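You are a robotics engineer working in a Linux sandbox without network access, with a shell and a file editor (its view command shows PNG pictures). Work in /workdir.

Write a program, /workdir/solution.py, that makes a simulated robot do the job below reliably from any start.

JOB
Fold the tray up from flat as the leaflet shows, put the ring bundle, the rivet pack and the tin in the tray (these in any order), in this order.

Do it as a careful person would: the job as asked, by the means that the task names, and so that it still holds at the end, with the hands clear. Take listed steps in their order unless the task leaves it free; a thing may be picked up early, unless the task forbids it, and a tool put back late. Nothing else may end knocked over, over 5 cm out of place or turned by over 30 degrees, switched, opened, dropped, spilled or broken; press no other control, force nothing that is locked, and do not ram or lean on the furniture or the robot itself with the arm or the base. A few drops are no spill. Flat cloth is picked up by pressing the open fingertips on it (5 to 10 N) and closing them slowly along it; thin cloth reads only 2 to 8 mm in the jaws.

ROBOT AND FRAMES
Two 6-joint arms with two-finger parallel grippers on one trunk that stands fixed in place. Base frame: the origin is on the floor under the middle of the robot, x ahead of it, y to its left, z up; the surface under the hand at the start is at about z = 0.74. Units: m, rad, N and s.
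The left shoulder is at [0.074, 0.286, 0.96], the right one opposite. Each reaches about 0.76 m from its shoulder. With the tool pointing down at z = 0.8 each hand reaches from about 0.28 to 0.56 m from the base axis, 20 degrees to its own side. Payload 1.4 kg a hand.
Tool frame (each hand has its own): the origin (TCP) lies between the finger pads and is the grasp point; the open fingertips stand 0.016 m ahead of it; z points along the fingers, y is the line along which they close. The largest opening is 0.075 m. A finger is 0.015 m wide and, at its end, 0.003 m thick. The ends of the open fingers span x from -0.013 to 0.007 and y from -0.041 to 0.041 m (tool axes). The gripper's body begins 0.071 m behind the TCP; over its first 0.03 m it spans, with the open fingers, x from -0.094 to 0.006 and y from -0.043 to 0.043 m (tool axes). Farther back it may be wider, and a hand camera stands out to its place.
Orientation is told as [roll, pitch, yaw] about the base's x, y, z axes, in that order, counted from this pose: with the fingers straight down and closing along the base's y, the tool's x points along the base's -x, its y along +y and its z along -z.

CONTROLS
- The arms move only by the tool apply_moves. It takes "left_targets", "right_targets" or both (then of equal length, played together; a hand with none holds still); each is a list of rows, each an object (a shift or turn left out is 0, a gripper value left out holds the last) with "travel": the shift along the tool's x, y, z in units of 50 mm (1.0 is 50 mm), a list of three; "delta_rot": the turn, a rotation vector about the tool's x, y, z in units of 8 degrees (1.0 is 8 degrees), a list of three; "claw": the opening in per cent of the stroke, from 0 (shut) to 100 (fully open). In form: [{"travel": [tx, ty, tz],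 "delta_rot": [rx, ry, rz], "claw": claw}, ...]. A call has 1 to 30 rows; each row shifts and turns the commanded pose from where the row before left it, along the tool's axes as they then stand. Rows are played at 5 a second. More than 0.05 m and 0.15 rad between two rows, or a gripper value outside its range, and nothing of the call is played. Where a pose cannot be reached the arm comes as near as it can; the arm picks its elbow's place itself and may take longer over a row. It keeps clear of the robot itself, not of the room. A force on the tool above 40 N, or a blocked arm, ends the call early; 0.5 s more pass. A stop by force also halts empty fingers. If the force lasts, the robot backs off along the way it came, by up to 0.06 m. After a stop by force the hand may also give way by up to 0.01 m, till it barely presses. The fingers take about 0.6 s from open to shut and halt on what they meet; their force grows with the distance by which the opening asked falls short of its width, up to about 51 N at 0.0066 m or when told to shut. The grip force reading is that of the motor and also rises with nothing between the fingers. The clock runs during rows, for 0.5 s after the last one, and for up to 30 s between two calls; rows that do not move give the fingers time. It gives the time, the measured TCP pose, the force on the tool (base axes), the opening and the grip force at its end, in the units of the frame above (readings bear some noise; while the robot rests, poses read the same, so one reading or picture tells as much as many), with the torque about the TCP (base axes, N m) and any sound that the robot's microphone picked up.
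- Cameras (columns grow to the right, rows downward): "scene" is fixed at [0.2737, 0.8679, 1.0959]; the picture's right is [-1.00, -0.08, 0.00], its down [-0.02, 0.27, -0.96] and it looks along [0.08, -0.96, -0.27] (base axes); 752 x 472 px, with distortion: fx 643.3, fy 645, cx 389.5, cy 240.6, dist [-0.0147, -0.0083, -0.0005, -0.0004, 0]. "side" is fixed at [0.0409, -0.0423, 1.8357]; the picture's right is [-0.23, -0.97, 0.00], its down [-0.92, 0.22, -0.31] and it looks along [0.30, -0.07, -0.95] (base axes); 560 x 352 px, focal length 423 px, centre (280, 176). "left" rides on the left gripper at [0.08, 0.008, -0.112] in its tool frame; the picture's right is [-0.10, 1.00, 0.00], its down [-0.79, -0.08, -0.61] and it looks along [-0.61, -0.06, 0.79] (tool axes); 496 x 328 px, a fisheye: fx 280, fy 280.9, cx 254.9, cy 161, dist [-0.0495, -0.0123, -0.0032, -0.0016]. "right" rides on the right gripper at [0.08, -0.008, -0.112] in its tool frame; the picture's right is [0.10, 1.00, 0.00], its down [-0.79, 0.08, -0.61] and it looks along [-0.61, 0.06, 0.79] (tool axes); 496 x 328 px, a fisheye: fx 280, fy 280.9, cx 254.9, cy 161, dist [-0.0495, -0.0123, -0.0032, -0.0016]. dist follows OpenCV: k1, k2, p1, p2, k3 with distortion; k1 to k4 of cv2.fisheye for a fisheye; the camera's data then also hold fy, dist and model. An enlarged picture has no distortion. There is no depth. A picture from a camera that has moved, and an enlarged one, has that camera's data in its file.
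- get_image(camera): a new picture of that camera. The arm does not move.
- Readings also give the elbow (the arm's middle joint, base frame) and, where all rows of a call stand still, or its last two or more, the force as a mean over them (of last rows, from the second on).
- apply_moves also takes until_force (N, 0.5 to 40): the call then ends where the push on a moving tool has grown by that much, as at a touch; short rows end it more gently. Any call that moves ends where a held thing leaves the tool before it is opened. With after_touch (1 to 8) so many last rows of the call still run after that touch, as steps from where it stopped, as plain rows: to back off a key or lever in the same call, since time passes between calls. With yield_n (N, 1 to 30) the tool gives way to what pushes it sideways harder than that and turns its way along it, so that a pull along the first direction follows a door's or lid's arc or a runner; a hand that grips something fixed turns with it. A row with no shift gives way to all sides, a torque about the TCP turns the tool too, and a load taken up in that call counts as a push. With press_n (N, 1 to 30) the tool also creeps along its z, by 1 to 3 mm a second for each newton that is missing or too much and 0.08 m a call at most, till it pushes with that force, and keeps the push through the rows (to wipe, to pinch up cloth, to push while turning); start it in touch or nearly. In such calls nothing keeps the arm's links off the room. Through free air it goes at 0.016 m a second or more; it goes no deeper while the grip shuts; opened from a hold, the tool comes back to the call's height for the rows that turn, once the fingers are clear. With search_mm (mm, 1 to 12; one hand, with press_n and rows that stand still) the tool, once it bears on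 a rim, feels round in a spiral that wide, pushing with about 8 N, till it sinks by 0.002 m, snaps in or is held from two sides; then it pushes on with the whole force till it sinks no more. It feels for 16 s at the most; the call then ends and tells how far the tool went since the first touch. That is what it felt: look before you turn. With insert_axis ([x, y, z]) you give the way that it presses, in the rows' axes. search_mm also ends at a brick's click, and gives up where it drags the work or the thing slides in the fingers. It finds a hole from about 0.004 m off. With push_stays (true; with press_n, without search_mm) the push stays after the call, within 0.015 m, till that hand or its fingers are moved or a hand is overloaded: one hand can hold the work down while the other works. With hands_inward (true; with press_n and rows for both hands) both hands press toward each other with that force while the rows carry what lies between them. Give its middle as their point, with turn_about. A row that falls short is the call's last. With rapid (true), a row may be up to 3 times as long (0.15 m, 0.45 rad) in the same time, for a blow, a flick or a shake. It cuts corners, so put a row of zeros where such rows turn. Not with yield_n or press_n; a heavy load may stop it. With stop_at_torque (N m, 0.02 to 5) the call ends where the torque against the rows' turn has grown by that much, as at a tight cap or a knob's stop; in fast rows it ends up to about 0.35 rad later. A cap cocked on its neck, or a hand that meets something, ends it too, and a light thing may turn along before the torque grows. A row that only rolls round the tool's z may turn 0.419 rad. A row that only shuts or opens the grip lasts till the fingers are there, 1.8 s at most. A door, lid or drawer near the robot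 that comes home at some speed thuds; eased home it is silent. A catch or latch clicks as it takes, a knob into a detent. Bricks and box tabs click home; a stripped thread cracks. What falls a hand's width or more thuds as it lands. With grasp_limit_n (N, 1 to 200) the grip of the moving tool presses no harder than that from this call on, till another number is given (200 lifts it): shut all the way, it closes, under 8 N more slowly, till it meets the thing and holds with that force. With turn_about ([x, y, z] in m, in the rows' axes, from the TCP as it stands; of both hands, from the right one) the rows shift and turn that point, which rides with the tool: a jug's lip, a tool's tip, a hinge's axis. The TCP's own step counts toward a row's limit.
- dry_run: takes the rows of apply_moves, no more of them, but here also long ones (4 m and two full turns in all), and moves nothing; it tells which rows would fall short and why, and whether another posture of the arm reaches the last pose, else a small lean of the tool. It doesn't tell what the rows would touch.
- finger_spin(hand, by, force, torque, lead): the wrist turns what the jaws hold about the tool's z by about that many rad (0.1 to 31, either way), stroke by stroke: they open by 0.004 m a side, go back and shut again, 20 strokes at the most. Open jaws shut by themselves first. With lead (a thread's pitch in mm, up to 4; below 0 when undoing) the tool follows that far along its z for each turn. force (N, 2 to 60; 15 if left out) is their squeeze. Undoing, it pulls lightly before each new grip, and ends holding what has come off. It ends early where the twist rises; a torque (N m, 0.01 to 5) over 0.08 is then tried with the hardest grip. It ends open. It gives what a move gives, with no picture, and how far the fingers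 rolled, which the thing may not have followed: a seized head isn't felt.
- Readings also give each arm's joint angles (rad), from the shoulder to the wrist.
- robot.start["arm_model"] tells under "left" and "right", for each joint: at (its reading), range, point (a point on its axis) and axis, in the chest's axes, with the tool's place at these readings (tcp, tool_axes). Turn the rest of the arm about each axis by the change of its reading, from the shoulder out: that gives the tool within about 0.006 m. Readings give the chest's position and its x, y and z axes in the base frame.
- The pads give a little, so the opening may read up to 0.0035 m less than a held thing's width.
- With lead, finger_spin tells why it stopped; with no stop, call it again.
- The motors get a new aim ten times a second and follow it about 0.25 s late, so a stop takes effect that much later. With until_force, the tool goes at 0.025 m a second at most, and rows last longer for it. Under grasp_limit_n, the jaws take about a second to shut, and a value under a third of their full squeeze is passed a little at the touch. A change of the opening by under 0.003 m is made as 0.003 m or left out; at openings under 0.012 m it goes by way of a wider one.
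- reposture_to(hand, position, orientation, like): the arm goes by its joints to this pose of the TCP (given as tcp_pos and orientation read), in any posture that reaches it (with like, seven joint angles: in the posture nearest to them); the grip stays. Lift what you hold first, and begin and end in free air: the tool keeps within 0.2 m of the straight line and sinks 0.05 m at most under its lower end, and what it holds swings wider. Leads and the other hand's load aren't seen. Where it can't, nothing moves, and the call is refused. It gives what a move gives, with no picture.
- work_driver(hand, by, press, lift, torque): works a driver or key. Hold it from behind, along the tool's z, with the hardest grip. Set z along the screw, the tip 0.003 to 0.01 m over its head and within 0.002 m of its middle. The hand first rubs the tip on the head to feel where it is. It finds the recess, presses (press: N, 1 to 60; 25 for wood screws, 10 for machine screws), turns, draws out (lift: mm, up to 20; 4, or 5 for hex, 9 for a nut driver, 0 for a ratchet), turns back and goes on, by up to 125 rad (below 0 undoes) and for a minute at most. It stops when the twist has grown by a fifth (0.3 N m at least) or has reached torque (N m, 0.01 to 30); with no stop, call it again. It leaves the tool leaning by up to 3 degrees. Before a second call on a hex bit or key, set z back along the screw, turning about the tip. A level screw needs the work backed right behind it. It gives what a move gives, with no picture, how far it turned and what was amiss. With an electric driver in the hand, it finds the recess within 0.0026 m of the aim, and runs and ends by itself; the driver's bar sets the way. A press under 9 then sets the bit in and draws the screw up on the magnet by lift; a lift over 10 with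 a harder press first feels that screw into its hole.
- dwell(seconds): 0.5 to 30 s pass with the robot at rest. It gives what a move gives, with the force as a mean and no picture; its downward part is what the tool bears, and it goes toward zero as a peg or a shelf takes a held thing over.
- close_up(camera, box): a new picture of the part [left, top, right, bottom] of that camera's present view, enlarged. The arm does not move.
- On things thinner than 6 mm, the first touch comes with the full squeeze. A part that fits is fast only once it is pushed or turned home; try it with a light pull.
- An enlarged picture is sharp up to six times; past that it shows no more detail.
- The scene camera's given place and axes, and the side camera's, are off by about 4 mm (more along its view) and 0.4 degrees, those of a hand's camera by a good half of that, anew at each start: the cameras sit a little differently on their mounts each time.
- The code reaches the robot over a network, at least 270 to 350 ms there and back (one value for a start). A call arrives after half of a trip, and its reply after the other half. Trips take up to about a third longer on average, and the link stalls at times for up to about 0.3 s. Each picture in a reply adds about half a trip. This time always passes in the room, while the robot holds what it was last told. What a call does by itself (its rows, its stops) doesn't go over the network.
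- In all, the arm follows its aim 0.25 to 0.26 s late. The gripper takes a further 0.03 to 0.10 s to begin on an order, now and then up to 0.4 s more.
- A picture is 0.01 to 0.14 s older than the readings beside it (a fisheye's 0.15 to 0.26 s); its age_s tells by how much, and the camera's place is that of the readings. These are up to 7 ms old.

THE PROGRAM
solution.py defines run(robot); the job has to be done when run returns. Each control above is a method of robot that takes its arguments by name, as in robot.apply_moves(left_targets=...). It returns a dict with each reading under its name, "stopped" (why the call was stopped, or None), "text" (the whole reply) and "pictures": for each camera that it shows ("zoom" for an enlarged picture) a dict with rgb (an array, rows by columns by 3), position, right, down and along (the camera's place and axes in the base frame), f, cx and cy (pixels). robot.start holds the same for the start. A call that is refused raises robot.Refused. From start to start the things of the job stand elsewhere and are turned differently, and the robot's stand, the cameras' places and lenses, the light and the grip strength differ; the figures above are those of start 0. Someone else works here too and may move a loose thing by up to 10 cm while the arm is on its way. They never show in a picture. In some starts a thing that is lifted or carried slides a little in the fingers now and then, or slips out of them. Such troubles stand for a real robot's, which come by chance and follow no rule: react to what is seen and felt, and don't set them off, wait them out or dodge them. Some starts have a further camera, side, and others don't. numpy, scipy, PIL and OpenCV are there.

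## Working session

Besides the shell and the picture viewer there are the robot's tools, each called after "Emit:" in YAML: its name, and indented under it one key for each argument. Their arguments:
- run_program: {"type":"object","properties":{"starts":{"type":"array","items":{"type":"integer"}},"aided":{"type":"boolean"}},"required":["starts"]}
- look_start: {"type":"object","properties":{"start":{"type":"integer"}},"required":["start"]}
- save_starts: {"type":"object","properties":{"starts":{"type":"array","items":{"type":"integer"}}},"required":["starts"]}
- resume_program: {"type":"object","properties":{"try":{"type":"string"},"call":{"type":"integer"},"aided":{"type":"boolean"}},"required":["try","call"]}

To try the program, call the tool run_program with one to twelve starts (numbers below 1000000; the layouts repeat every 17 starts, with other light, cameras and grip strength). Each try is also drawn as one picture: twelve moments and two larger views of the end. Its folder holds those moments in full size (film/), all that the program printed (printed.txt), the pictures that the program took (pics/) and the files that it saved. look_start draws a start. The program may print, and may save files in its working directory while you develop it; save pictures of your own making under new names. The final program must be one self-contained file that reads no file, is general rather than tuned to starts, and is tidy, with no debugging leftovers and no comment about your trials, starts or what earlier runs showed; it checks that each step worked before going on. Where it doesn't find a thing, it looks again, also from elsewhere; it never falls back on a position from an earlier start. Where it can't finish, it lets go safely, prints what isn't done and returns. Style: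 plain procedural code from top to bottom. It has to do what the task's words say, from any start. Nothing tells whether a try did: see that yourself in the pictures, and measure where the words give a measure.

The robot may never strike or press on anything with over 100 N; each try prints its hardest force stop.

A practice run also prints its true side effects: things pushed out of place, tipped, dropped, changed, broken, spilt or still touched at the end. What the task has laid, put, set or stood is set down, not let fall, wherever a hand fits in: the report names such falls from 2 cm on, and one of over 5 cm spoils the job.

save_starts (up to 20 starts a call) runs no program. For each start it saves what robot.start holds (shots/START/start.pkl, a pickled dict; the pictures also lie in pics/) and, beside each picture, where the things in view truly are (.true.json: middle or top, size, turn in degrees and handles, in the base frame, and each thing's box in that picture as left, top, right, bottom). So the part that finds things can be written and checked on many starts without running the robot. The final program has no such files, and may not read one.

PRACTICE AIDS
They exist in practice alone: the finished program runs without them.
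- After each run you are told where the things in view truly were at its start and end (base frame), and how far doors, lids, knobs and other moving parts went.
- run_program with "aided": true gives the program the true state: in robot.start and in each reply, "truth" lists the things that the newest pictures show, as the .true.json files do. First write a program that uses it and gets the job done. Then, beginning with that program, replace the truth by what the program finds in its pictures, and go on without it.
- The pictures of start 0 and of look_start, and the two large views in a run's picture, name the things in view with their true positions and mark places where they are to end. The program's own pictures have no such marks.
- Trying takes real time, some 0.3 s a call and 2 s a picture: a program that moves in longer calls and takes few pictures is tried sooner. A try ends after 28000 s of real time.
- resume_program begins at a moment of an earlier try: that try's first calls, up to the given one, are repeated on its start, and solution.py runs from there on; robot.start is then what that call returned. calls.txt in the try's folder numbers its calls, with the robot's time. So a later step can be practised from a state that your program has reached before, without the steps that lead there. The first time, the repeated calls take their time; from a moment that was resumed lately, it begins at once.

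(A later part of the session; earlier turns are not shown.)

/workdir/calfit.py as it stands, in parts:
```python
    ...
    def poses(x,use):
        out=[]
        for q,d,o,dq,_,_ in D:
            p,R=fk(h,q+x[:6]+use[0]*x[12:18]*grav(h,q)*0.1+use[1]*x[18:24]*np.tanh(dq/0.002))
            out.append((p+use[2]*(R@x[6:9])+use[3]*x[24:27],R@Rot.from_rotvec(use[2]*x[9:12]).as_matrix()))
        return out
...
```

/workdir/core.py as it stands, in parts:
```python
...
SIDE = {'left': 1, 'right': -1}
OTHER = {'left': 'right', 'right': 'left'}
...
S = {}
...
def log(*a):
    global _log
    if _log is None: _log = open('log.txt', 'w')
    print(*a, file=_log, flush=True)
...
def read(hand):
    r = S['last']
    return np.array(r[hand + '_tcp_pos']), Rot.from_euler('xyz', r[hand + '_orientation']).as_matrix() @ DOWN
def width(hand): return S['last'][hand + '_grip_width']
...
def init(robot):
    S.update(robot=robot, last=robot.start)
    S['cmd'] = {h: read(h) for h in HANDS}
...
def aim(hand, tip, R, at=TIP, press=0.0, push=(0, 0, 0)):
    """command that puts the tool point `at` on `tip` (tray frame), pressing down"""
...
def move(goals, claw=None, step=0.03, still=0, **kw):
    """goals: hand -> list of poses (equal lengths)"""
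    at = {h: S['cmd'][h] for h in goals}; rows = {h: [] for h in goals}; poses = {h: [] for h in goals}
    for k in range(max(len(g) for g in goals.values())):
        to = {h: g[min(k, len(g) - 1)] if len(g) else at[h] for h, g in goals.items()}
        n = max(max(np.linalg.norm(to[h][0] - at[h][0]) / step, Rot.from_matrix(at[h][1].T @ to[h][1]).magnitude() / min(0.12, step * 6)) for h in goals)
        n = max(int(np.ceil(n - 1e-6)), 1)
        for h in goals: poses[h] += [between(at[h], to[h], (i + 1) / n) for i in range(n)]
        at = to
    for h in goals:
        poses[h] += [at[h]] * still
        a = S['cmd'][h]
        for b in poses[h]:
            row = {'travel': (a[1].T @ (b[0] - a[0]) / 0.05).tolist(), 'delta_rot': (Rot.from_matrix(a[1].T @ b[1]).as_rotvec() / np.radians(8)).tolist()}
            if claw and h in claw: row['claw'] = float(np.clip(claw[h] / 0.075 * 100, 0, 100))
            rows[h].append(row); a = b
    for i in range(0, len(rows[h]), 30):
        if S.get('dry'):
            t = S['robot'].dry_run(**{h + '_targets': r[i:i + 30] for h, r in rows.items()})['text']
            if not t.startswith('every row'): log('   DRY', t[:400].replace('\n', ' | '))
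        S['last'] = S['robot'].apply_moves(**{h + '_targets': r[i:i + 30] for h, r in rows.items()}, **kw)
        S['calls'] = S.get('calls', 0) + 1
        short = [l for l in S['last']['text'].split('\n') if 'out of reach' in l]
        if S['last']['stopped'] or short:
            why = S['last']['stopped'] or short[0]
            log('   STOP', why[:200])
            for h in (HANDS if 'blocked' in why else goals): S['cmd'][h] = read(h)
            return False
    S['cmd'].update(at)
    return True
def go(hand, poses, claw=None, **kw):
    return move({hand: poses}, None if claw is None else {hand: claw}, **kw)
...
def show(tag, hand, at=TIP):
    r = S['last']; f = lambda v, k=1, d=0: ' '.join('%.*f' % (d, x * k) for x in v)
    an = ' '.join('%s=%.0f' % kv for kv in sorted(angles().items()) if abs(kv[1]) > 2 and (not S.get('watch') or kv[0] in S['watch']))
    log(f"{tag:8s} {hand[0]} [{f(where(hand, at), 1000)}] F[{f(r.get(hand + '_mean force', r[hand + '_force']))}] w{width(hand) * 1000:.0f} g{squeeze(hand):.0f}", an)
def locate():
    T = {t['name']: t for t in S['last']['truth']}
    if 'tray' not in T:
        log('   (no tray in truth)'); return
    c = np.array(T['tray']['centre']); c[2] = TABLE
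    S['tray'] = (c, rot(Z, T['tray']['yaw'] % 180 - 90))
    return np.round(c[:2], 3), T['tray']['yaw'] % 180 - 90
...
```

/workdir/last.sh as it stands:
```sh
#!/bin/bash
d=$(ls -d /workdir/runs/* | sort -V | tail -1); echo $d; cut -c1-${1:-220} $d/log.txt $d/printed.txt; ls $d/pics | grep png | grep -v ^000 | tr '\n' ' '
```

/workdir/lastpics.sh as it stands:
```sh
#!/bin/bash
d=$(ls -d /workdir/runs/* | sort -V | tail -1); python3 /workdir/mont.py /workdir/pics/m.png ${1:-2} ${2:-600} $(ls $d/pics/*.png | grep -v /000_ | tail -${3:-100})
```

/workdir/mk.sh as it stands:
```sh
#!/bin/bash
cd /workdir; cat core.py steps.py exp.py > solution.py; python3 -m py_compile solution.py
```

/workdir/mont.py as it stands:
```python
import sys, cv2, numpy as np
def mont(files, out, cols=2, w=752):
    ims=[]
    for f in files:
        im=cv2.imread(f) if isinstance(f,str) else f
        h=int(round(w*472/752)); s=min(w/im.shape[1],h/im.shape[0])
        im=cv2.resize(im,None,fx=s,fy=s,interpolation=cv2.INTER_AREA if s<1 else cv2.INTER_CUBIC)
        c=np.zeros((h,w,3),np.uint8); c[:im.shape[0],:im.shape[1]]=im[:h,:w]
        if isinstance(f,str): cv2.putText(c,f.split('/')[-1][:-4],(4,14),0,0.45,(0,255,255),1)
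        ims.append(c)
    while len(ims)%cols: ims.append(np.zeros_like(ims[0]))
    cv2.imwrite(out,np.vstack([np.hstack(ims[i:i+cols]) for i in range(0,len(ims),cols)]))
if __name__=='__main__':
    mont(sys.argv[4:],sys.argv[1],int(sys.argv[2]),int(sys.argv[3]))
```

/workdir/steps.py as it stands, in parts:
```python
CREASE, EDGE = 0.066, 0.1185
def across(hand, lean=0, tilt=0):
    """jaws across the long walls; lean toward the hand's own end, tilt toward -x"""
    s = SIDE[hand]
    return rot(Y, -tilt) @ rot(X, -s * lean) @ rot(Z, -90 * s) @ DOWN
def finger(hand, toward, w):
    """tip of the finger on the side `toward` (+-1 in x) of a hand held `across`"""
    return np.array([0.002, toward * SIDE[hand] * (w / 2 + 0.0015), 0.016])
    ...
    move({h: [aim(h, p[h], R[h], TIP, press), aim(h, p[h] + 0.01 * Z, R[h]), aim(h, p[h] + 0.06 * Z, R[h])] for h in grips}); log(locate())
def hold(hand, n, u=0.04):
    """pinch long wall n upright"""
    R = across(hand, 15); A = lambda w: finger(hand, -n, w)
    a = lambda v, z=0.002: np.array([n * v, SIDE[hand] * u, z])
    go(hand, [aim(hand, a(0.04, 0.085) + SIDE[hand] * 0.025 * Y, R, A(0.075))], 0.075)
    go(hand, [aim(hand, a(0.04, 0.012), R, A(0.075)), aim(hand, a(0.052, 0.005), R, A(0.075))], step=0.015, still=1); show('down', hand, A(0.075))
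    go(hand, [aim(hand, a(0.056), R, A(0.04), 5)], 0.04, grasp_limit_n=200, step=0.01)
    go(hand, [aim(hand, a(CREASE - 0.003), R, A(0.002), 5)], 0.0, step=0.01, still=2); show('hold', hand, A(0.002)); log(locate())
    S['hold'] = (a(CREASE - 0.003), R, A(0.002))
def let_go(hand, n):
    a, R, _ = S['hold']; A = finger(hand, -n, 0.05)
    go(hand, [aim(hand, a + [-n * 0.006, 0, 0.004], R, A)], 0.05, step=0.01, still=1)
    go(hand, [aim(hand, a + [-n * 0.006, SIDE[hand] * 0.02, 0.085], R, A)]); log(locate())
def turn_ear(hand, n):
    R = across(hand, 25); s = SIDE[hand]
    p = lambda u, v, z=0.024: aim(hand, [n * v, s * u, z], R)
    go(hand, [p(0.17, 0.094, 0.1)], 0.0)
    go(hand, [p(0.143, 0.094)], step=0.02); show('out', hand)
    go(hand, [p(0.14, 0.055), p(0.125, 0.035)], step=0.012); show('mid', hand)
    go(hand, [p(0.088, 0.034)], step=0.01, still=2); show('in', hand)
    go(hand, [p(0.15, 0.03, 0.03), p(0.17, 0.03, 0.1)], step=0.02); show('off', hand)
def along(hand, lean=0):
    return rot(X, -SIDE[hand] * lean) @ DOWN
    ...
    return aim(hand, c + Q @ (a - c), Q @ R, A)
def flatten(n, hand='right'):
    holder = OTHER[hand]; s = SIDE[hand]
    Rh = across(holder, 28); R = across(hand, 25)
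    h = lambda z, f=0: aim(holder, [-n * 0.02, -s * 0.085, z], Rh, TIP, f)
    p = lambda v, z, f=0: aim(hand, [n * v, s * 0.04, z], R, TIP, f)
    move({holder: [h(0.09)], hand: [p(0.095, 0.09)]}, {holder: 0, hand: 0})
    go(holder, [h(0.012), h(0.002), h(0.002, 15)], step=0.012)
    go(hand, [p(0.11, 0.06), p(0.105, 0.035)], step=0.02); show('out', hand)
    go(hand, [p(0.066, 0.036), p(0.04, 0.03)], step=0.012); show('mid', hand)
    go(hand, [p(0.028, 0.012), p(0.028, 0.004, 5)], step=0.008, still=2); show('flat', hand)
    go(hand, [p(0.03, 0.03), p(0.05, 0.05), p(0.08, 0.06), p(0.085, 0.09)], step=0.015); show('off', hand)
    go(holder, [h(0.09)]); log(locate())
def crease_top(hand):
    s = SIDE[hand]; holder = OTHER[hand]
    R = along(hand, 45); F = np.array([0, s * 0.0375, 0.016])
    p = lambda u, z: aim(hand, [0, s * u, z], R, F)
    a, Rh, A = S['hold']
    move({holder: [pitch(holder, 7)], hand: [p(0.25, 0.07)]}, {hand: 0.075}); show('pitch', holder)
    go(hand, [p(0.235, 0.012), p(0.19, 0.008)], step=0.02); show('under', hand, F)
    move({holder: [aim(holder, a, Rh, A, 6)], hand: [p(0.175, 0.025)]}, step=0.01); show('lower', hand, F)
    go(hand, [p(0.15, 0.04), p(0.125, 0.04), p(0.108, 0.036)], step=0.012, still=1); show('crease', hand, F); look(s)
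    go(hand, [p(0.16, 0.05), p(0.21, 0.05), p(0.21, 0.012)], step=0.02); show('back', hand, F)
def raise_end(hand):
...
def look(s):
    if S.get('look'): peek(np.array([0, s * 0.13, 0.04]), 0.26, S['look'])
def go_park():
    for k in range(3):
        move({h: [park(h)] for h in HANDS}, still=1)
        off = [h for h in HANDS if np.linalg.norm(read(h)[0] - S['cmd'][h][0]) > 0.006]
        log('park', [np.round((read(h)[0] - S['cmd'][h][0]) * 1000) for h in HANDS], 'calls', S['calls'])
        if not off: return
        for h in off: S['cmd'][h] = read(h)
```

```bash
cd /workdir
python3 - <<'E'
s=open('steps.py').read()
i=s.index("def flatten"); j=s.index("def crease_top(")
s=s[:i]+'''def flatten(n, hand='right'):
    R = lambda t: across(hand, 15, n * t); A = lambda w: finger(hand, -n, w)
    a = lambda z: np.array([n * (CREASE - 0.042), SIDE[hand] * 0.02, z])
    go(hand, [aim(hand, a(0.085), R(0), A(0.075))], 0.075, grasp_limit_n=200)
    go(hand, [aim(hand, a(0.012), R(0), A(0.075)), aim(hand, a(0.002), R(0), A(0.075)), aim(hand, a(0.002), R(0), A(0.075), 18)], step=0.015); show('down', hand, A(0.075))
    go(hand, [aim(hand, a(0.002), R(t), A(0.075), 18) for t in (10, 20, 30)]); show('tilt', hand, A(0.075))
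    for w in (0.055, 0.038, 0.027):
        go(hand, [aim(hand, a(0.002), R(30), A(w), 18)], w, step=0.006, still=1); show('close', hand, A(width(hand)))
    go(hand, [aim(hand, a(0.006), R(25), A(0.075)), aim(hand, a(0.03), R(0), A(0.075)), aim(hand, a(0.085), R(0), A(0.075))], 0.075, step=0.02); show('off', hand); log(locate())
'''+s[j:]
s=s.replace('''def hold(hand, n, u=0.04):
    """pinch long wall n upright"""
    R = across(hand, 15);''','''def hold(hand, n, tilt=0, u=0.04):
    """pinch long wall n upright"""
    R = across(hand, 15, n * tilt);''')
s=s.replace("R = across(hand, 25); s = SIDE[hand]\n    p = lambda u, v, z=0.024","R = across(hand, 32); s = SIDE[hand]\n    p = lambda u, v, z=0.024")
open('steps.py','w').write(s)
E
cat > exp.py <<'E'
def run(robot):
    init(robot); log(locate())
    flatten(-1); flatten(1)
    go_park()
    for holder, order in (('left', (1, -1)), ('right', (-1, 1))):
        for n in order:
            hold(holder, n, -6); turn_ear(OTHER[holder], n); let_go(holder, n)
        go_park()
    robot.get_image(camera='scene')
E
./mk.sh
```

```text
(no output)
```

Emit:
resume_program:
  try: "029_start0"
  call: 48
  aided: true

```text
start 0: the program ran to its end; ended at 258 s after 62 calls; force stops 0; side effects: none; picture: runs/035_start0/film.png
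truly, at the start (base frame, m): tray middle [0.313, -0.029, 0.741], turned 92.0 degrees; ring bundle middle [0.479, 0.303, 0.761], turned 171.0 degrees; tray inside top [0.309, -0.029, 0.742], turned 92.0 degrees; rivet pack middle [0.542, -0.419, 0.756], turned 128.0 degrees; tin middle [0.258, -0.441, 0.756], turned -117.0 degrees; tray right outer wall middle [0.308, 0.098, 0.741], turned to 0.0 degrees (shut 90.0, open 0.0); tray right back ear middle [0.218, 0.096, 0.741], turned to 0.0 degrees (shut 90.0, open 0.0); tray back wall middle [0.221, -0.032, 0.741], turned to 0.0 degrees (shut 90.0, open 0.0); tray right wall top middle [0.307, 0.126, 0.741], turned to 0.0 degrees (shut 90.0, open 0.0); tray right inner wall middle [0.306, 0.154, 0.741], turned to 0.0 degrees (shut 90.0, open 0.0); tray right front ear middle [0.399, 0.102, 0.741], turned to 0.0 degrees (shut 90.0, open 0.0); tray front wall middle [0.405, -0.026, 0.741], turned to 0.0 degrees (shut 90.0, open 0.0); tray left wall top middle [0.318, -0.184, 0.741], turned to 0.0 degrees (shut 90.0, open 0.0); tray left outer wall middle [0.317, -0.156, 0.741], turned to 0.0 degrees (shut 90.0, open 0.0); tray left inner wall middle [0.319, -0.212, 0.741], turned to 0.0 degrees (shut 90.0, open 0.0); tray left back ear middle [0.226, -0.16, 0.741], turned to 0.0 degrees (shut 90.0, open 0.0)
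truly, at the end (base frame, m): tray middle [0.364, -0.003, 0.741], turned 90.0 degrees; ring bundle middle [0.479, 0.303, 0.761], turned 171.0 degrees; tray inside top [0.36, -0.003, 0.742], turned 90.0 degrees; rivet pack middle [0.542, -0.419, 0.756], turned 128.0 degrees; tin middle [0.258, -0.441, 0.756], turned -117.0 degrees; tray right inner wall middle [0.363, 0.18, 0.741], turned to -0.0 degrees (shut 90.0, open 0.0); tray left inner wall middle [0.365, -0.186, 0.741], turned to -0.0 degrees (shut 90.0, open 0.0); tray right wall top middle [0.363, 0.153, 0.741], turned to 0.0 degrees (shut 90.0, open 0.0); tray left wall top middle [0.365, -0.158, 0.741], turned to 0.0 degrees (shut 90.0, open 0.0); tray right back ear middle [0.309, 0.108, 0.775], turned to 63.3 degrees (shut 90.0, open 0.0); tray right front ear middle [0.418, 0.11, 0.775], turned to 62.2 degrees (shut 90.0, open 0.0); tray left back ear middle [0.31, -0.115, 0.775], turned to 61.7 degrees (shut 90.0, open 0.0); tray left front ear middle [0.42, -0.116, 0.774], turned to 58.1 degrees (shut 90.0, open 0.0); tray right outer wall middle [0.364, 0.124, 0.741], turned to 0.0 degrees (shut 90.0, open 0.0); tray left outer wall middle [0.365, -0.13, 0.741], turned to 0.0 degrees (shut 90.0, open 0.0); tray back wall middle [0.286, -0.003, 0.764], turned to 62.1 degrees (shut 90.0, open 0.0)
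truly, parts that move: tray right outer wall turns from 90 (shut) to 0 (open) degrees: 0 at the start, 0 to 0.6 on the way, 0 at the end; tray right back ear turns from 90 (shut) to 0 (open) degrees: 0 at the start, 0 to 123.2 on the way, 63.3 at the end; tray back wall turns from 90 (shut) to 0 (open) degrees: 0 at the start, 0 to 86.2 on the way, 62.1 at the end; tray right wall top turns from 90 (shut) to 0 (open) degrees: 0 at the start, 0 to 0.1 on the way, 0 at the end; tray right inner wall turns from 90 (shut) to 0 (open) degrees: 0 at the start, -0.1 to 0 on the way, -0 at the end; tray right front ear turns from 90 (shut) to 0 (open) degrees: 0 at the start, -0.1 to 121.2 on the way, 62.2 at the end; tray front wall turns from 90 (shut) to 0 (open) degrees: 0 at the start, 0 to 109.7 on the way, 62.3 at the end; tray left wall top turns from 90 (shut) to 0 (open) degrees: 0 at the start, 0 to 0 on the way, 0 at the end
```

```bash
cd /workdir && ./last.sh | grep -v -E '^(mid|down|out) .*e=' ; ./lastpics.sh 1 752 1
```

```text
/workdir/runs/035_start0
(array([ 0.356, -0.002]), 1.0)
down     r [-25 -19 3] F[-1 -2 21] w75 g0 bw=61 fw=62
tilt     r [-20 -18 3] F[-4 -2 19] w74 g0 bw=73 fw=62
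close    r [-33 -19 4] F[-3 -1 19] w56 g2 bw=72 fw=61
close    r [-47 -20 8] F[-4 1 19] w40 g8 bw=65 fw=61
close    r [-46 -19 17] F[-2 0 22] w29 g12 bw=74 fw=61
off      r [-64 -20 81] F[2 1 -4] w75 g0 bw=62 fw=61
(array([ 0.38 , -0.003]), 1.0)
down     r [26 -22 4] F[0 -1 20] w75 g0 bw=62 fw=61
tilt     r [22 -24 3] F[-1 1 20] w74 g0 bw=62 fw=71
close    r [30 -23 3] F[2 -0 16] w54 g0 bw=62 fw=78
close    r [32 -23 3] F[3 0 14] w38 g0 bw=62 fw=97
close    r [33 -23 3] F[1 -1 17] w26 g0 bw=62 fw=110
off      r [62 -21 81] F[-8 -5 -2] w75 g0 bw=62 fw=62
(array([ 0.358, -0.004]), 1.0)
park [array([ 1., -0.,  0.]), array([-1.,  1., -2.])] calls 15
down     l [52 37 11] F[-2 1 1] w75 g0 bw=62 fw=62
hold     l [74 36 4] F[6 -3 3] w1 g51 bw=61 fw=86
(array([ 0.368, -0.005]), 1.0)
out      r [94 -144 25] F[1 0 1] w0 g34 bw=61 fw=86
in       r [35 -92 24] F[-3 -2 1] w0 g33 bw=61 fw=86 lfe=114
off      r [28 -173 96] F[-0 0 -2] w0 g33 bw=61 fw=86 lfe=59
(array([ 0.364, -0.005]), 2.0)
hold     l [-71 39 4] F[-4 2 6] w1 g50 bw=86 fw=62 lfe=58
(array([ 0.354, -0.004]), 3.0)
in       r [-37 -92 22] F[-2 -2 1] w0 g34 bw=86 fw=62 lbe=121 lfe=58
off      r [-32 -170 98] F[-1 2 -3] w0 g33 bw=86 fw=62 lbe=62 lfe=58
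(array([ 0.359, -0.004]), 2.0)
park [array([ 1., -1.,  2.]), array([-2.,  1., -0.])] calls 38
hold     r [-72 -42 3] F[-5 -2 10] w1 g50 bw=86 fw=62 lbe=62 lfe=58
(array([ 0.351, -0.006]), 0.0)
in       l [-36 89 27] F[-2 2 1] w0 g40 bw=86 fw=62 lbe=62 lfe=58 rbe=123
off      l [-30 169 100] F[0 -0 -2] w0 g39 bw=86 fw=62 lbe=62 lfe=58 rbe=64
(array([ 0.357, -0.005]), 2.0)
hold     r [76 -39 6] F[5 2 6] w1 g51 bw=62 fw=86 lbe=62 lfe=58 rbe=63
(array([ 0.369, -0.003]), 1.0)
in       l [37 89 28] F[-3 2 2] w0 g39 bw=62 fw=86 lbe=62 lfe=58 rbe=63 rfe=121
off      l [30 169 100] F[4 -0 -2] w0 g39 bw=62 fw=86 lbe=62 lfe=58 rbe=63 rfe=62
(array([ 0.364, -0.003]), 0.0)
park [array([ 0., -3.,  2.]), array([ 2.,  3., -0.])] calls 61
143_scene.png 
```

```bash
cd /workdir && python3 - <<'E'
s=open('core.py').read()
s=s.replace("""        for b in poses[h]:
            row =""","""        for i, b in enumerate(poses[h]):
            row =""")
s=s.replace("""            if claw and h in claw: row['claw'] = float(np.clip(claw[h] / 0.075 * 100, 0, 100))
""","""            if claw and h in claw:
                w = claw[h]
                if isinstance(w, tuple): w = np.interp(i, [0, len(poses[h]) - still], w)
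                row['claw'] = float(np.clip(w / 0.075 * 100, 0, 100))
""")
open('core.py','w').write(s)
s=open('steps.py').read()
i=s.index("def flatten"); j=s.index("def crease_top(")
s=s[:i]+'''def flatten(n, hand='right'):
    R = lambda t: across(hand, 15, n * t); A = lambda w: finger(hand, -n, w)
    a = lambda z: np.array([n * (CREASE - 0.044), SIDE[hand] * 0.02, z])
    p = lambda t, w, f=0: aim(hand, a(0.002), R(t), A(w), 19, -n * f * X)
    go(hand, [aim(hand, a(0.085), R(0), A(0.075))], 0.075, grasp_limit_n=200)
    go(hand, [aim(hand, a(0.012), R(0), A(0.075)), aim(hand, a(0.002), R(0), A(0.075)), p(0, 0.075)], step=0.015); show('down', hand, A(0.075))
    go(hand, [p(0, w, f) for w, f in ((0.07, 0), (0.065, 1), (0.06, 2), (0.055, 2), (0.05, 2), (0.045, 2))], (0.075, 0.045), still=1); show('close', hand, A(width(hand)))
    go(hand, [p(t, 0.045, 2) for t in (10, 20, 30)]); show('tilt', hand, A(width(hand)))
    go(hand, [p(30, w, 4) for w in (0.04, 0.035, 0.03, 0.026)], (0.045, 0.026), still=2); show('close', hand, A(width(hand)))
    go(hand, [aim(hand, a(0.008), R(30), A(0.026))], step=0.015)
    go(hand, [aim(hand, a(0.012), R(20), A(0.075)), aim(hand, a(0.03), R(0), A(0.075)), aim(hand, a(0.085), R(0), A(0.075))], 0.075, step=0.02); show('off', hand); log(locate())
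'''+s[j:]
open('steps.py','w').write(s)
E
cat > exp.py <<'E'
def run(robot):
    init(robot); log(locate())
    flatten(-1); flatten(1)
    go_park()
    S['watch']='lbe lfe rbe rfe'.split()
    for holder, order in (('left', (1, -1)), ('right', (-1, 1))):
        for n in order:
            hold(holder, n, -6); turn_ear(OTHER[holder], n); let_go(holder, n)
        go_park()
    S['watch']=None; show('end','left')
E
./mk.sh
```

```text
(no output)
```

Emit:
resume_program:
  try: "029_start0"
  call: 48
  aided: true

```text
start 0: the program ran to its end; ended at 259 s after 61 calls; force stops 0; side effects: none; picture: runs/036_start0/film.png
truly, at the start (base frame, m): tray middle [0.313, -0.029, 0.741], turned 92.0 degrees; ring bundle middle [0.479, 0.303, 0.761], turned 171.0 degrees; tray inside top [0.309, -0.029, 0.742], turned 92.0 degrees; rivet pack middle [0.542, -0.419, 0.756], turned 128.0 degrees; tin middle [0.258, -0.441, 0.756], turned -117.0 degrees; tray right outer wall middle [0.308, 0.098, 0.741], turned to 0.0 degrees (shut 90.0, open 0.0); tray right back ear middle [0.218, 0.096, 0.741], turned to 0.0 degrees (shut 90.0, open 0.0); tray back wall middle [0.221, -0.032, 0.741], turned to 0.0 degrees (shut 90.0, open 0.0); tray right wall top middle [0.307, 0.126, 0.741], turned to 0.0 degrees (shut 90.0, open 0.0); tray right inner wall middle [0.306, 0.154, 0.741], turned to 0.0 degrees (shut 90.0, open 0.0); tray right front ear middle [0.399, 0.102, 0.741], turned to 0.0 degrees (shut 90.0, open 0.0); tray front wall middle [0.405, -0.026, 0.741], turned to 0.0 degrees (shut 90.0, open 0.0); tray left wall top middle [0.318, -0.184, 0.741], turned to 0.0 degrees (shut 90.0, open 0.0); tray left outer wall middle [0.317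, -0.156, 0.741], turned to 0.0 degrees (shut 90.0, open 0.0); tray left inner wall middle [0.319, -0.212, 0.741], turned to 0.0 degrees (shut 90.0, open 0.0); tray left back ear middle [0.226, -0.16, 0.741], turned to 0.0 degrees (shut 90.0, open 0.0)
truly, at the end (base frame, m): tray middle [0.315, -0.005, 0.741], turned 92.0 degrees; ring bundle middle [0.479, 0.303, 0.761], turned 171.0 degrees; tray inside top [0.311, -0.005, 0.742], turned 92.0 degrees; rivet pack middle [0.542, -0.419, 0.756], turned 128.0 degrees; tin middle [0.258, -0.441, 0.756], turned -117.0 degrees; tray right inner wall middle [0.309, 0.178, 0.741], turned to -0.0 degrees (shut 90.0, open 0.0); tray left inner wall middle [0.32, -0.188, 0.741], turned to -0.0 degrees (shut 90.0, open 0.0); tray right wall top middle [0.31, 0.151, 0.741], turned to 0.0 degrees (shut 90.0, open 0.0); tray left wall top middle [0.32, -0.16, 0.741], turned to 0.0 degrees (shut 90.0, open 0.0); tray right back ear middle [0.265, 0.105, 0.771], turned to 63.4 degrees (shut 90.0, open 0.0); tray right front ear middle [0.36, 0.11, 0.772], turned to 60.9 degrees (shut 90.0, open 0.0); tray right outer wall middle [0.31, 0.122, 0.741], turned to 0.1 degrees (shut 90.0, open 0.0); tray left front ear middle [0.369, -0.119, 0.771], turned to 53.6 degrees (shut 90.0, open 0.0); tray left back ear middle [0.272, -0.117, 0.771], turned to 64.3 degrees (shut 90.0, open 0.0); tray left outer wall middle [0.319, -0.132, 0.741], turned to 0.1 degrees (shut 90.0, open 0.0); tray back wall middle [0.243, -0.007, 0.766], turned to 76.6 degrees (shut 90.0, open 0.0)
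truly, parts that move: tray right outer wall turns from 90 (shut) to 0 (open) degrees: 0 at the start, 0 to 0.2 on the way, 0.1 at the end; tray right back ear turns from 90 (shut) to 0 (open) degrees: 0 at the start, -8.2 to 123.1 on the way, 63.4 at the end; tray back wall turns from 90 (shut) to 0 (open) degrees: 0 at the start, 0 to 142 on the way, 76.6 at the end; tray right wall top turns from 90 (shut) to 0 (open) degrees: 0 at the start, 0 to 0.1 on the way, 0 at the end; tray right inner wall turns from 90 (shut) to 0 (open) degrees: 0 at the start, 0 to 0 on the way, -0 at the end; tray right front ear turns from 90 (shut) to 0 (open) degrees: 0 at the start, 0 to 118.5 on the way, 60.9 at the end; tray front wall turns from 90 (shut) to 0 (open) degrees: 0 at the start, 0 to 113.3 on the way, 72.8 at the end; tray left wall top turns from 90 (shut) to 0 (open) degrees: 0 at the start, 0 to 0 on the way, 0 at the end
```

```bash
cd /workdir && ./last.sh | head -16; ./last.sh | grep -E '^(in|end|park|   STOP)'
```

```text
/workdir/runs/036_start0
(array([ 0.356, -0.002]), 1.0)
down     r [-22 -21 2] F[-2 -0 21] w75 g0 bw=61 fw=62
close    r [-22 -20 2] F[-4 0 21] w45 g0 bw=87 fw=62
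tilt     r [-19 -19 3] F[-6 -3 20] w44 g0 bw=112 fw=62
close    r [-20 -18 4] F[-4 -0 19] w27 g3 bw=142 fw=62 lbe=-8 rbe=-8
off      r [-61 -19 81] F[1 0 -2] w75 g0 bw=77 fw=62
(array([0.393, 0.   ]), 4.0)
down     r [22 -22 4] F[-5 -2 20] w75 g0 bw=76 fw=62
close    r [21 -21 4] F[1 -0 21] w46 g4 bw=76 fw=89
tilt     r [17 -24 2] F[-2 0 21] w44 g0 bw=76 fw=113
   STOP stopped in row 6 (right hand): the arm was blocked (hand on something outside); the commanded pose is now the measured one
close    r [33 -19 12] F[2 -0 21] w26 g1 bw=76 fw=88
off      r [51 -22 68] F[9 7 -0] w75 g0 bw=76 fw=72
(array([ 0.343, -0.003]), 5.0)
park [array([ 0.,  0., -0.]), array([-2., -4., -1.])] calls 15
   STOP stopped in row 6 (right hand): the arm was blocked (hand on something outside); the commanded pose is now the measured one
park [array([ 0.,  0., -0.]), array([-2., -4., -1.])] calls 15
in       r [20 -96 17] F[-3 -2 1] w0 g39 lfe=106
in       r [-48 -96 22] F[-1 -2 2] w0 g39 lbe=126 lfe=54
park [array([-0., -0.,  0.]), array([-2., -3., -1.])] calls 38
in       l [-36 93 23] F[-2 3 1] w0 g40 lbe=64 lfe=54 rbe=123
in       l [35 91 24] F[-2 2 1] w0 g39 lbe=64 lfe=54 rbe=63 rfe=118
park [array([ 0.,  0., -0.]), array([-1., -4.,  0.])] calls 61
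end      l [0 240 130] F[1 -1 1] w0 g40 bw=77 lbe=64 lfe=54 rbe=63 rfe=61ls: cannot access '/workdir/runs/036_start0/pics': No such file or directory
ls: cannot access '/workdir/runs/036_start0/pics': No such file or directory
```

```bash
cd /workdir
python3 - <<'E'
s=open('steps.py').read()
i=s.index("def flatten"); j=s.index("def crease_top(")
s=s[:i]+'''def flatten(n, hand='right'):
    R = lambda t: across(hand, 15, n * t); A = lambda w: finger(hand, -n, w)
    a = lambda z: np.array([n * (CREASE - 0.044), SIDE[hand] * 0.02, z])
    p = lambda t, w, f=0, press=15: aim(hand, a(0.002), R(t), A(w), press, -n * f * X)
    go(hand, [aim(hand, a(0.085), R(0), A(0.075))], 0.075, grasp_limit_n=200)
    go(hand, [aim(hand, a(0.012), R(0), A(0.075)), aim(hand, a(0.002), R(0), A(0.075)), p(0, 0.075)], step=0.015); show('down', hand, A(0.075))
    go(hand, [p(0, w, f) for w, f in ((0.07, 0), (0.065, 1), (0.06, 2), (0.055, 2), (0.05, 2), (0.045, 2))], (0.075, 0.045), still=1)
    go(hand, [p(t, 0.045, 2) for t in (10, 20, 30)]); show('tilt', hand, A(width(hand)))
    go(hand, [p(30, w, 2) for w in (0.04, 0.035, 0.03, 0.026)], (0.045, 0.026), still=2); show('close', hand, A(width(hand)))
    go(hand, [p(30 - 30 * k, 0.026 + 0.049 * k, 0, 10) for k in np.linspace(0.125, 1, 8)], (0.026, 0.075))
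    go(hand, [aim(hand, a(0.002), R(0), A(0.075)), aim(hand, a(0.085), R(0), A(0.075))], step=0.02); show('off', hand); log(locate())
'''+s[j:]
open('steps.py','w').write(s)
E
cat > exp.py <<'E'
def run(robot):
    init(robot); log(locate())
    flatten(-1); flatten(1)
    go_park()
    S['watch']='lbe lfe rbe rfe'.split()
    for holder, order in (('left', (1, -1)), ('right', (-1, 1))):
        for n in order:
            hold(holder, n, -6); turn_ear(OTHER[holder], n); let_go(holder, n)
        go_park()
    log('END'); S['look']='scene'; S['watch']='bw fw rbe rfe riw row rwt'.split()
    hold('right', 1); crease_top('left'); log('calls', S['calls']); raise_end('left')
E
./mk.sh
```

```text
(no output)
```

Emit:
resume_program:
  try: "029_start0"
  call: 48
  aided: true

```text
start 0: the program ran to its end; ended at 308 s after 95 calls; force stops 0; side effects: kit tray is still touched; kit tray right side is still touched; kit tray right roll is still touched; kit tray right inner is still touched; picture: runs/037_start0/film.png
truly, at the start (base frame, m): tray middle [0.313, -0.029, 0.741], turned 92.0 degrees; ring bundle middle [0.479, 0.303, 0.761], turned 171.0 degrees; tray inside top [0.309, -0.029, 0.742], turned 92.0 degrees; rivet pack middle [0.542, -0.419, 0.756], turned 128.0 degrees; tin middle [0.258, -0.441, 0.756], turned -117.0 degrees; tray right outer wall middle [0.308, 0.098, 0.741], turned to 0.0 degrees (shut 90.0, open 0.0); tray right back ear middle [0.218, 0.096, 0.741], turned to 0.0 degrees (shut 90.0, open 0.0); tray back wall middle [0.221, -0.032, 0.741], turned to 0.0 degrees (shut 90.0, open 0.0); tray right wall top middle [0.307, 0.126, 0.741], turned to 0.0 degrees (shut 90.0, open 0.0); tray right inner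 wall middle [0.306, 0.154, 0.741], turned to 0.0 degrees (shut 90.0, open 0.0); tray right front ear middle [0.399, 0.102, 0.741], turned to 0.0 degrees (shut 90.0, open 0.0); tray front wall middle [0.405, -0.026, 0.741], turned to 0.0 degrees (shut 90.0, open 0.0); tray left wall top middle [0.318, -0.184, 0.741], turned to 0.0 degrees (shut 90.0, open 0.0); tray left outer wall middle [0.317, -0.156, 0.741], turned to 0.0 degrees (shut 90.0, open 0.0); tray left inner wall middle [0.319, -0.212, 0.741], turned to 0.0 degrees (shut 90.0, open 0.0); tray left back ear middle [0.226, -0.16, 0.741], turned to 0.0 degrees (shut 90.0, open 0.0)
truly, at the end (base frame, m): tray middle [0.369, -0.015, 0.741], turned 90.0 degrees; ring bundle middle [0.479, 0.303, 0.761], turned 171.0 degrees; tray inside top [0.365, -0.015, 0.742], turned 90.0 degrees; rivet pack middle [0.542, -0.419, 0.756], turned 128.0 degrees; tin middle [0.258, -0.441, 0.756], turned -117.0 degrees; tray right inner wall middle [0.368, 0.07, 0.798], turned to 101.0 degrees (shut 90.0, open 0.0); tray right wall top middle [0.368, 0.095, 0.795], turned to -5.1 degrees (shut 90.0, open 0.0); tray front wall middle [0.444, -0.014, 0.766], turned to 70.0 degrees (shut 90.0, open 0.0); tray right outer wall middle [0.368, 0.09, 0.767], turned to 81.2 degrees (shut 90.0, open 0.0); tray right back ear middle [0.319, 0.071, 0.773], turned to 115.7 degrees (shut 90.0, open 0.0); tray right front ear middle [0.418, 0.071, 0.773], turned to 116.4 degrees (shut 90.0, open 0.0); tray left front ear middle [0.421, -0.128, 0.773], turned to 58.1 degrees (shut 90.0, open 0.0); tray back wall middle [0.294, -0.015, 0.766], turned to 70.3 degrees (shut 90.0, open 0.0); tray left outer wall middle [0.37, -0.142,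 0.741], turned to 0.6 degrees (shut 90.0, open 0.0); tray left wall top middle [0.37, -0.17, 0.742], turned to 0.9 degrees (shut 90.0, open 0.0); tray left back ear middle [0.32, -0.128, 0.773], turned to 61.4 degrees (shut 90.0, open 0.0)
truly, parts that move: tray right outer wall turns from 90 (shut) to 0 (open) degrees: 0 at the start, 0 to 83.3 on the way, 81.2 at the end; tray right back ear turns from 90 (shut) to 0 (open) degrees: 0 at the start, -4.1 to 124.2 on the way, 115.7 at the end; tray back wall turns from 90 (shut) to 0 (open) degrees: 0 at the start, 0 to 139.8 on the way, 70.3 at the end; tray right wall top turns from 90 (shut) to 0 (open) degrees: 0 at the start, -5.3 to 117.2 on the way, -5.1 at the end; tray right inner wall turns from 90 (shut) to 0 (open) degrees: 0 at the start, 0 to 101 on the way, 101 at the end; tray right front ear turns from 90 (shut) to 0 (open) degrees: 0 at the start, -1.3 to 121.2 on the way, 116.4 at the end; tray front wall turns from 90 (shut) to 0 (open) degrees: 0 at the start, 0 to 137.8 on the way, 70 at the end; tray left wall top turns from 90 (shut) to 0 (open) degrees: 0 at the start, 0 to 1.2 on the way, 0.9 at the end
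```

```bash
cd /workdir && ./last.sh | head -12; ./last.sh | grep -E '^(in|park|   STOP)'; ./last.sh | sed -n '/END/,$p' | grep -v '^\[\]'; ./lastpics.sh 4 330 12
```

```text
/workdir/runs/037_start0
(array([ 0.356, -0.002]), 1.0)
down     r [-22 -20 3] F[0 2 18] w75 g0 bw=61 fw=62
tilt     r [-19 -18 4] F[-6 -2 18] w44 g0 bw=112 fw=62
close    r [-21 -18 4] F[-4 -2 16] w27 g3 bw=140 fw=62 lbe=-4 rbe=-4
off      r [-63 -21 81] F[-3 -3 -1] w70 g0 bw=73 fw=62
(array([ 0.355, -0.002]), 1.0)
down     r [25 -22 4] F[-1 0 16] w75 g1 bw=73 fw=62
tilt     r [21 -23 3] F[1 1 18] w44 g0 bw=73 fw=110
close    r [23 -23 3] F[1 -1 16] w26 g0 bw=73 fw=138
off      r [59 -22 79] F[2 1 -2] w69 g0 bw=73 fw=72
(array([ 0.355, -0.002]), 1.0)
park [array([ 0., -1.,  0.]), array([ 1., -1., -1.])] calls 15
in       r [35 -92 23] F[-3 -2 1] w0 g37 lfe=116
in       r [-38 -92 22] F[-2 -2 1] w0 g37 lbe=122 lfe=59
park [array([ 2., -1.,  4.]), array([-1.,  0., -1.])] calls 38
in       l [-34 88 26] F[-2 2 1] w0 g40 lbe=62 lfe=59 rbe=124
in       l [37 89 28] F[-2 2 1] w0 g39 lbe=62 lfe=59 rbe=64 rfe=121
park [array([ 1., -3.,  2.]), array([ 0.,  0., -2.])] calls 61
END
down     r [49 -41 6] F[-3 -0 1] w74 g0 bw=73 fw=73 rbe=64 rfe=62
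hold     r [69 -40 5] F[4 3 6] w1 g52 bw=73 fw=91 rbe=64 rfe=62
(array([0.365, 0.004]), -1.0)
pitch    r [67 -42 13] F[3 2 2] w1 g51 bw=73 fw=90 rbe=64 rfe=62
under    l [-0 189 7] F[-4 -0 1] w75 g0 bw=73 fw=90 rbe=64 rfe=62
lower    l [1 175 23] F[1 2 -3] w75 g0 bw=73 fw=90 rbe=64 rfe=62 riw=14 row=4 rwt=22
crease   l [1 123 38] F[0 7 4] w75 g0 bw=73 fw=90 rbe=73 rfe=64 riw=8 row=4 rwt=117
back     l [-0 208 16] F[-2 -0 3] w75 g0 bw=73 fw=90 rbe=64 rfe=63 rwt=63
calls 70
pitch    r [67 -44 13] F[3 2 2] w1 g50 bw=73 fw=90 rbe=64 rfe=63 rwt=63
under    l [1 133 10] F[4 2 -2] w75 g0 bw=73 fw=90 rbe=64 rfe=63 rwt=63
lower    l [1 140 3] F[2 0 -2] w75 g0 bw=73 fw=72 rbe=64 rfe=62 row=12 rwt=62
raise    l [1 131 28] F[-0 1 -2] w75 g0 bw=71 fw=70 rbe=66 rfe=65 row=39 rwt=62
raise    l [-0 106 37] F[-0 2 -2] w75 g0 bw=66 fw=64 rbe=86 rfe=86 row=78 rwt=58
roll     l [-3 110 34] F[-2 1 0] w55 g51 bw=66 fw=66 rbe=73 rfe=73 riw=12 row=47 rwt=78
roll     l [-1 103 39] F[-2 -0 -0] w50 g39 bw=66 fw=66 rbe=84 rfe=84 riw=98 row=62
roll     l [2 94 44] F[-2 0 0] w50 g39 bw=69 fw=69 rbe=114 rfe=114 riw=98 row=81 rwt=-4
roll     l [2 90 44] F[-5 2 7] w50 g50 bw=70 fw=70 rbe=118 rfe=119 riw=100 row=83 rwt=-5
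roll     l [2 93 43] F[0 -1 12] w50 g50 bw=71 fw=70 rbe=118 rfe=119 riw=100 row=83 rwt=-5
roll     l [3 94 43] F[1 -2 13] w50 g50 bw=70 fw=70 rbe=117 rfe=118 riw=101 row=82 rwt=-5
roll     l [3 95 43] F[-2 -2 14] w50 g50 bw=70 fw=70 rbe=116 rfe=116 riw=101 row=81 rwt=-5
153_scene.png 154_zoom.png 158_zoom.png 162_zoom.png 164_zoom.png 167_zoom.png 169_zoom.png 171_zoom.png 173_zoom.png 175_zoom.png 177_zoom.png 179_zoom.png 
```

View /workdir/pics/m.png

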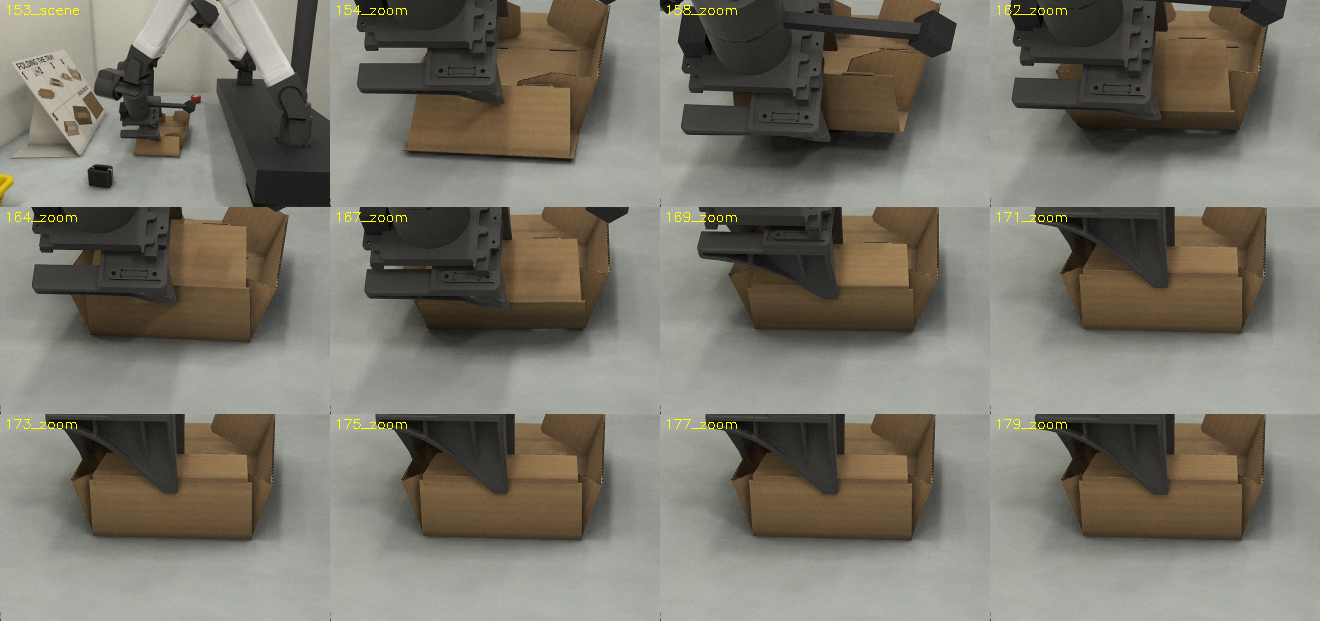

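```bash
cd /workdir
grep -n . runs/037_start0/calls.txt | sed -n '108,112p;140,143p' | cut -d: -f2; grep -n -A8 QUARTER lib.py | head -14
cat >> steps.py <<'E'
def sounds():
    t = [l for l in S['last']['text'].split('\n') if 'sound' in l or 'click' in l or 'heard' in l]
    if t: log('   SOUND', t)
def roll(hand):
    s = SIDE[hand]
    R = along(hand, 0); I = lambda w: np.array([0.002, -s * (w / 2 + 0.0015), 0.016])
    p = lambda u, z, w=0.075, f=0: aim(hand, [0, s * u, z], R, I(w), f)
    go(hand, [p(0.16, 0.11), p(0.15, 0.085)], 0.06); show('ready', hand, I(0.06))
    for u, z in ((0.115, 0.08), (0.085, 0.07), (0.075, 0.052)):
        go(hand, [p(u, z, 0.06)], step=0.012); show('roll', hand, I(0.06))
    look(s); w0 = 0.06
    for u, z, w in ((0.072, 0.042, 0.06), (0.064, 0.04, 0.038), (0.066, 0.028, 0.035), (0.074, 0.018, 0.027), (0.086, 0.014, 0.015), (0.096, 0.012, 0.004), (0.096, 0.005, 0.0)):
        go(hand, [p(u, z, w)], (w0, w), step=0.004, still=2); show('shut', hand, I(width(hand))); look(s); sounds(); w0 = w
E
cat > exp.py <<'E'
def run(robot):
    init(robot); log(locate()); S['look']='scene'; S['watch']='bw fw rbe rfe riw row rwt'.split()
    h='right'; go(h,[aim(h,[0.063,-0.04,0.002],across(h,15),finger(h,-1,0.03),12)])
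    h='left'; c=S['cmd'][h]
    go(h,[],0.075,still=3); show('open',h)
    go(h,[(c[0]+[0,0.01,0.03],c[1]),(c[0]+[0,0.06,0.07],c[1])]); show('free',h); look(1)
    roll('left')
E
./mk.sh
```

```text
108 257.6 s apply_moves
109 260.1 s apply_moves
110 262.4 s apply_moves
111 264.8 s apply_moves
112 266.4 s apply_moves
140 305.3 s apply_moves
141 305.6 s close_up
142 307.1 s apply_moves
143 307.4 s close_up
110:QUARTER = np.array([(0, 118.5), (99.5, 118.5), (99.5, 117), (135, 114.5), (159.3, 101), (159.3, 72), (155.5, 68), (153.5, 68), (153.5, 64), (207, 61), (207, 48), (209, 46), (209, 24), (207, 22), (207, 0)]) / 1000
111-def outline_distance(uv):
112-    p = np.abs(uv)[:, None]
113:    a, d = QUARTER[:-1], np.diff(QUARTER, axis=0)
114-    t = np.clip(((p - a) * d).sum(-1) / (d * d).sum(-1), 0, 1)
115-    off = p - a - t[..., None] * d
116-    dist = np.linalg.norm(off, axis=-1); k = dist.argmin(1); i = np.arange(len(k))
117-    return dist[i, k] * np.sign(d[k, 0] * off[i, k, 1] - d[k, 1] * off[i, k, 0])
118-def axes(pic):
119-    return np.column_stack([pic['right'], pic['down'], pic['along']])
120-def rays(pic, px):
121-    K = np.array([[pic['f'], 0, pic['cx']], [0, pic.get('fy', pic['f']), pic['cy']], [0, 0, 1.0]])
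```

Emit:
resume_program:
  try: "037_start0"
  call: 142
  aided: true

```text
start 0: the program ran to its end; ended at 349 s after 24 calls; force stops 0; side effects: kit tray is still touched; kit tray right roll is still touched; kit tray right inner is still touched; picture: runs/038_start0/film.png
truly, at the start (base frame, m): tray middle [0.313, -0.029, 0.741], turned 92.0 degrees; ring bundle middle [0.479, 0.303, 0.761], turned 171.0 degrees; tray inside top [0.309, -0.029, 0.742], turned 92.0 degrees; rivet pack middle [0.542, -0.419, 0.756], turned 128.0 degrees; tin middle [0.258, -0.441, 0.756], turned -117.0 degrees; tray right outer wall middle [0.308, 0.098, 0.741], turned to 0.0 degrees (shut 90.0, open 0.0); tray right back ear middle [0.218, 0.096, 0.741], turned to 0.0 degrees (shut 90.0, open 0.0); tray back wall middle [0.221, -0.032, 0.741], turned to 0.0 degrees (shut 90.0, open 0.0); tray right wall top middle [0.307, 0.126, 0.741], turned to 0.0 degrees (shut 90.0, open 0.0); tray right inner wall middle [0.306, 0.154, 0.741], turned to 0.0 degrees (shut 90.0, open 0.0); tray right front ear middle [0.399, 0.102, 0.741], turned to 0.0 degrees (shut 90.0, open 0.0); tray front wall middle [0.405, -0.026, 0.741], turned to 0.0 degrees (shut 90.0, open 0.0); tray left wall top middle [0.318, -0.184, 0.741], turned to 0.0 degrees (shut 90.0, open 0.0); tray left outer wall middle [0.317, -0.156, 0.741], turned to 0.0 degrees (shut 90.0, open 0.0); tray left inner wall middle [0.319, -0.212, 0.741], turned to 0.0 degrees (shut 90.0, open 0.0); tray left back ear middle [0.226, -0.16, 0.741], turned to 0.0 degrees (shut 90.0, open 0.0)
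truly, at the end (base frame, m): tray middle [0.375, -0.078, 0.741], turned 91.0 degrees; ring bundle middle [0.479, 0.303, 0.761], turned 171.0 degrees; tray inside top [0.371, -0.078, 0.742], turned 91.0 degrees; rivet pack middle [0.542, -0.419, 0.756], turned 128.0 degrees; tin middle [0.258, -0.441, 0.756], turned -117.0 degrees; tray right inner wall middle [0.373, 0.076, 0.772], turned to 32.0 degrees (shut 90.0, open 0.0); tray right wall top middle [0.373, 0.076, 0.744], turned to 58.1 degrees (shut 90.0, open 0.0); tray front wall middle [0.449, -0.077, 0.766], turned to 72.2 degrees (shut 90.0, open 0.0); tray right outer wall middle [0.373, 0.049, 0.742], turned to 1.3 degrees (shut 90.0, open 0.0); tray right back ear middle [0.326, 0.031, 0.772], turned to 66.2 degrees (shut 90.0, open 0.0); tray right front ear middle [0.421, 0.032, 0.773], turned to 68.2 degrees (shut 90.0, open 0.0); tray left front ear middle [0.426, -0.192, 0.772], turned to 58.1 degrees (shut 90.0, open 0.0); tray back wall middle [0.301, -0.079, 0.766], turned to 73.3 degrees (shut 90.0, open 0.0); tray left outer wall middle [0.377, -0.205, 0.741], turned to 0.5 degrees (shut 90.0, open 0.0); tray left back ear middle [0.328, -0.192, 0.772], turned to 61.2 degrees (shut 90.0, open 0.0); tray left wall top middle [0.377, -0.234, 0.741], turned to 0.9 degrees (shut 90.0, open 0.0)
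truly, parts that move: tray right outer wall turns from 90 (shut) to 0 (open) degrees: 0 at the start, 0 to 83.3 on the way, 1.3 at the end; tray right back ear turns from 90 (shut) to 0 (open) degrees: 0 at the start, -4.1 to 124.2 on the way, 66.2 at the end; tray back wall turns from 90 (shut) to 0 (open) degrees: 0 at the start, 0 to 139.8 on the way, 73.3 at the end; tray right wall top turns from 90 (shut) to 0 (open) degrees: 0 at the start, -5.3 to 117.2 on the way, 58.1 at the end; tray right inner wall turns from 90 (shut) to 0 (open) degrees: 0 at the start, 0 to 101 on the way, 32 at the end; tray right front ear turns from 90 (shut) to 0 (open) degrees: 0 at the start, -1.3 to 121.2 on the way, 68.2 at the end; tray front wall turns from 90 (shut) to 0 (open) degrees: 0 at the start, 0 to 137.8 on the way, 72.2 at the end; tray left wall top turns from 90 (shut) to 0 (open) degrees: 0 at the start, 0 to 1.2 on the way, 0.9 at the end
```

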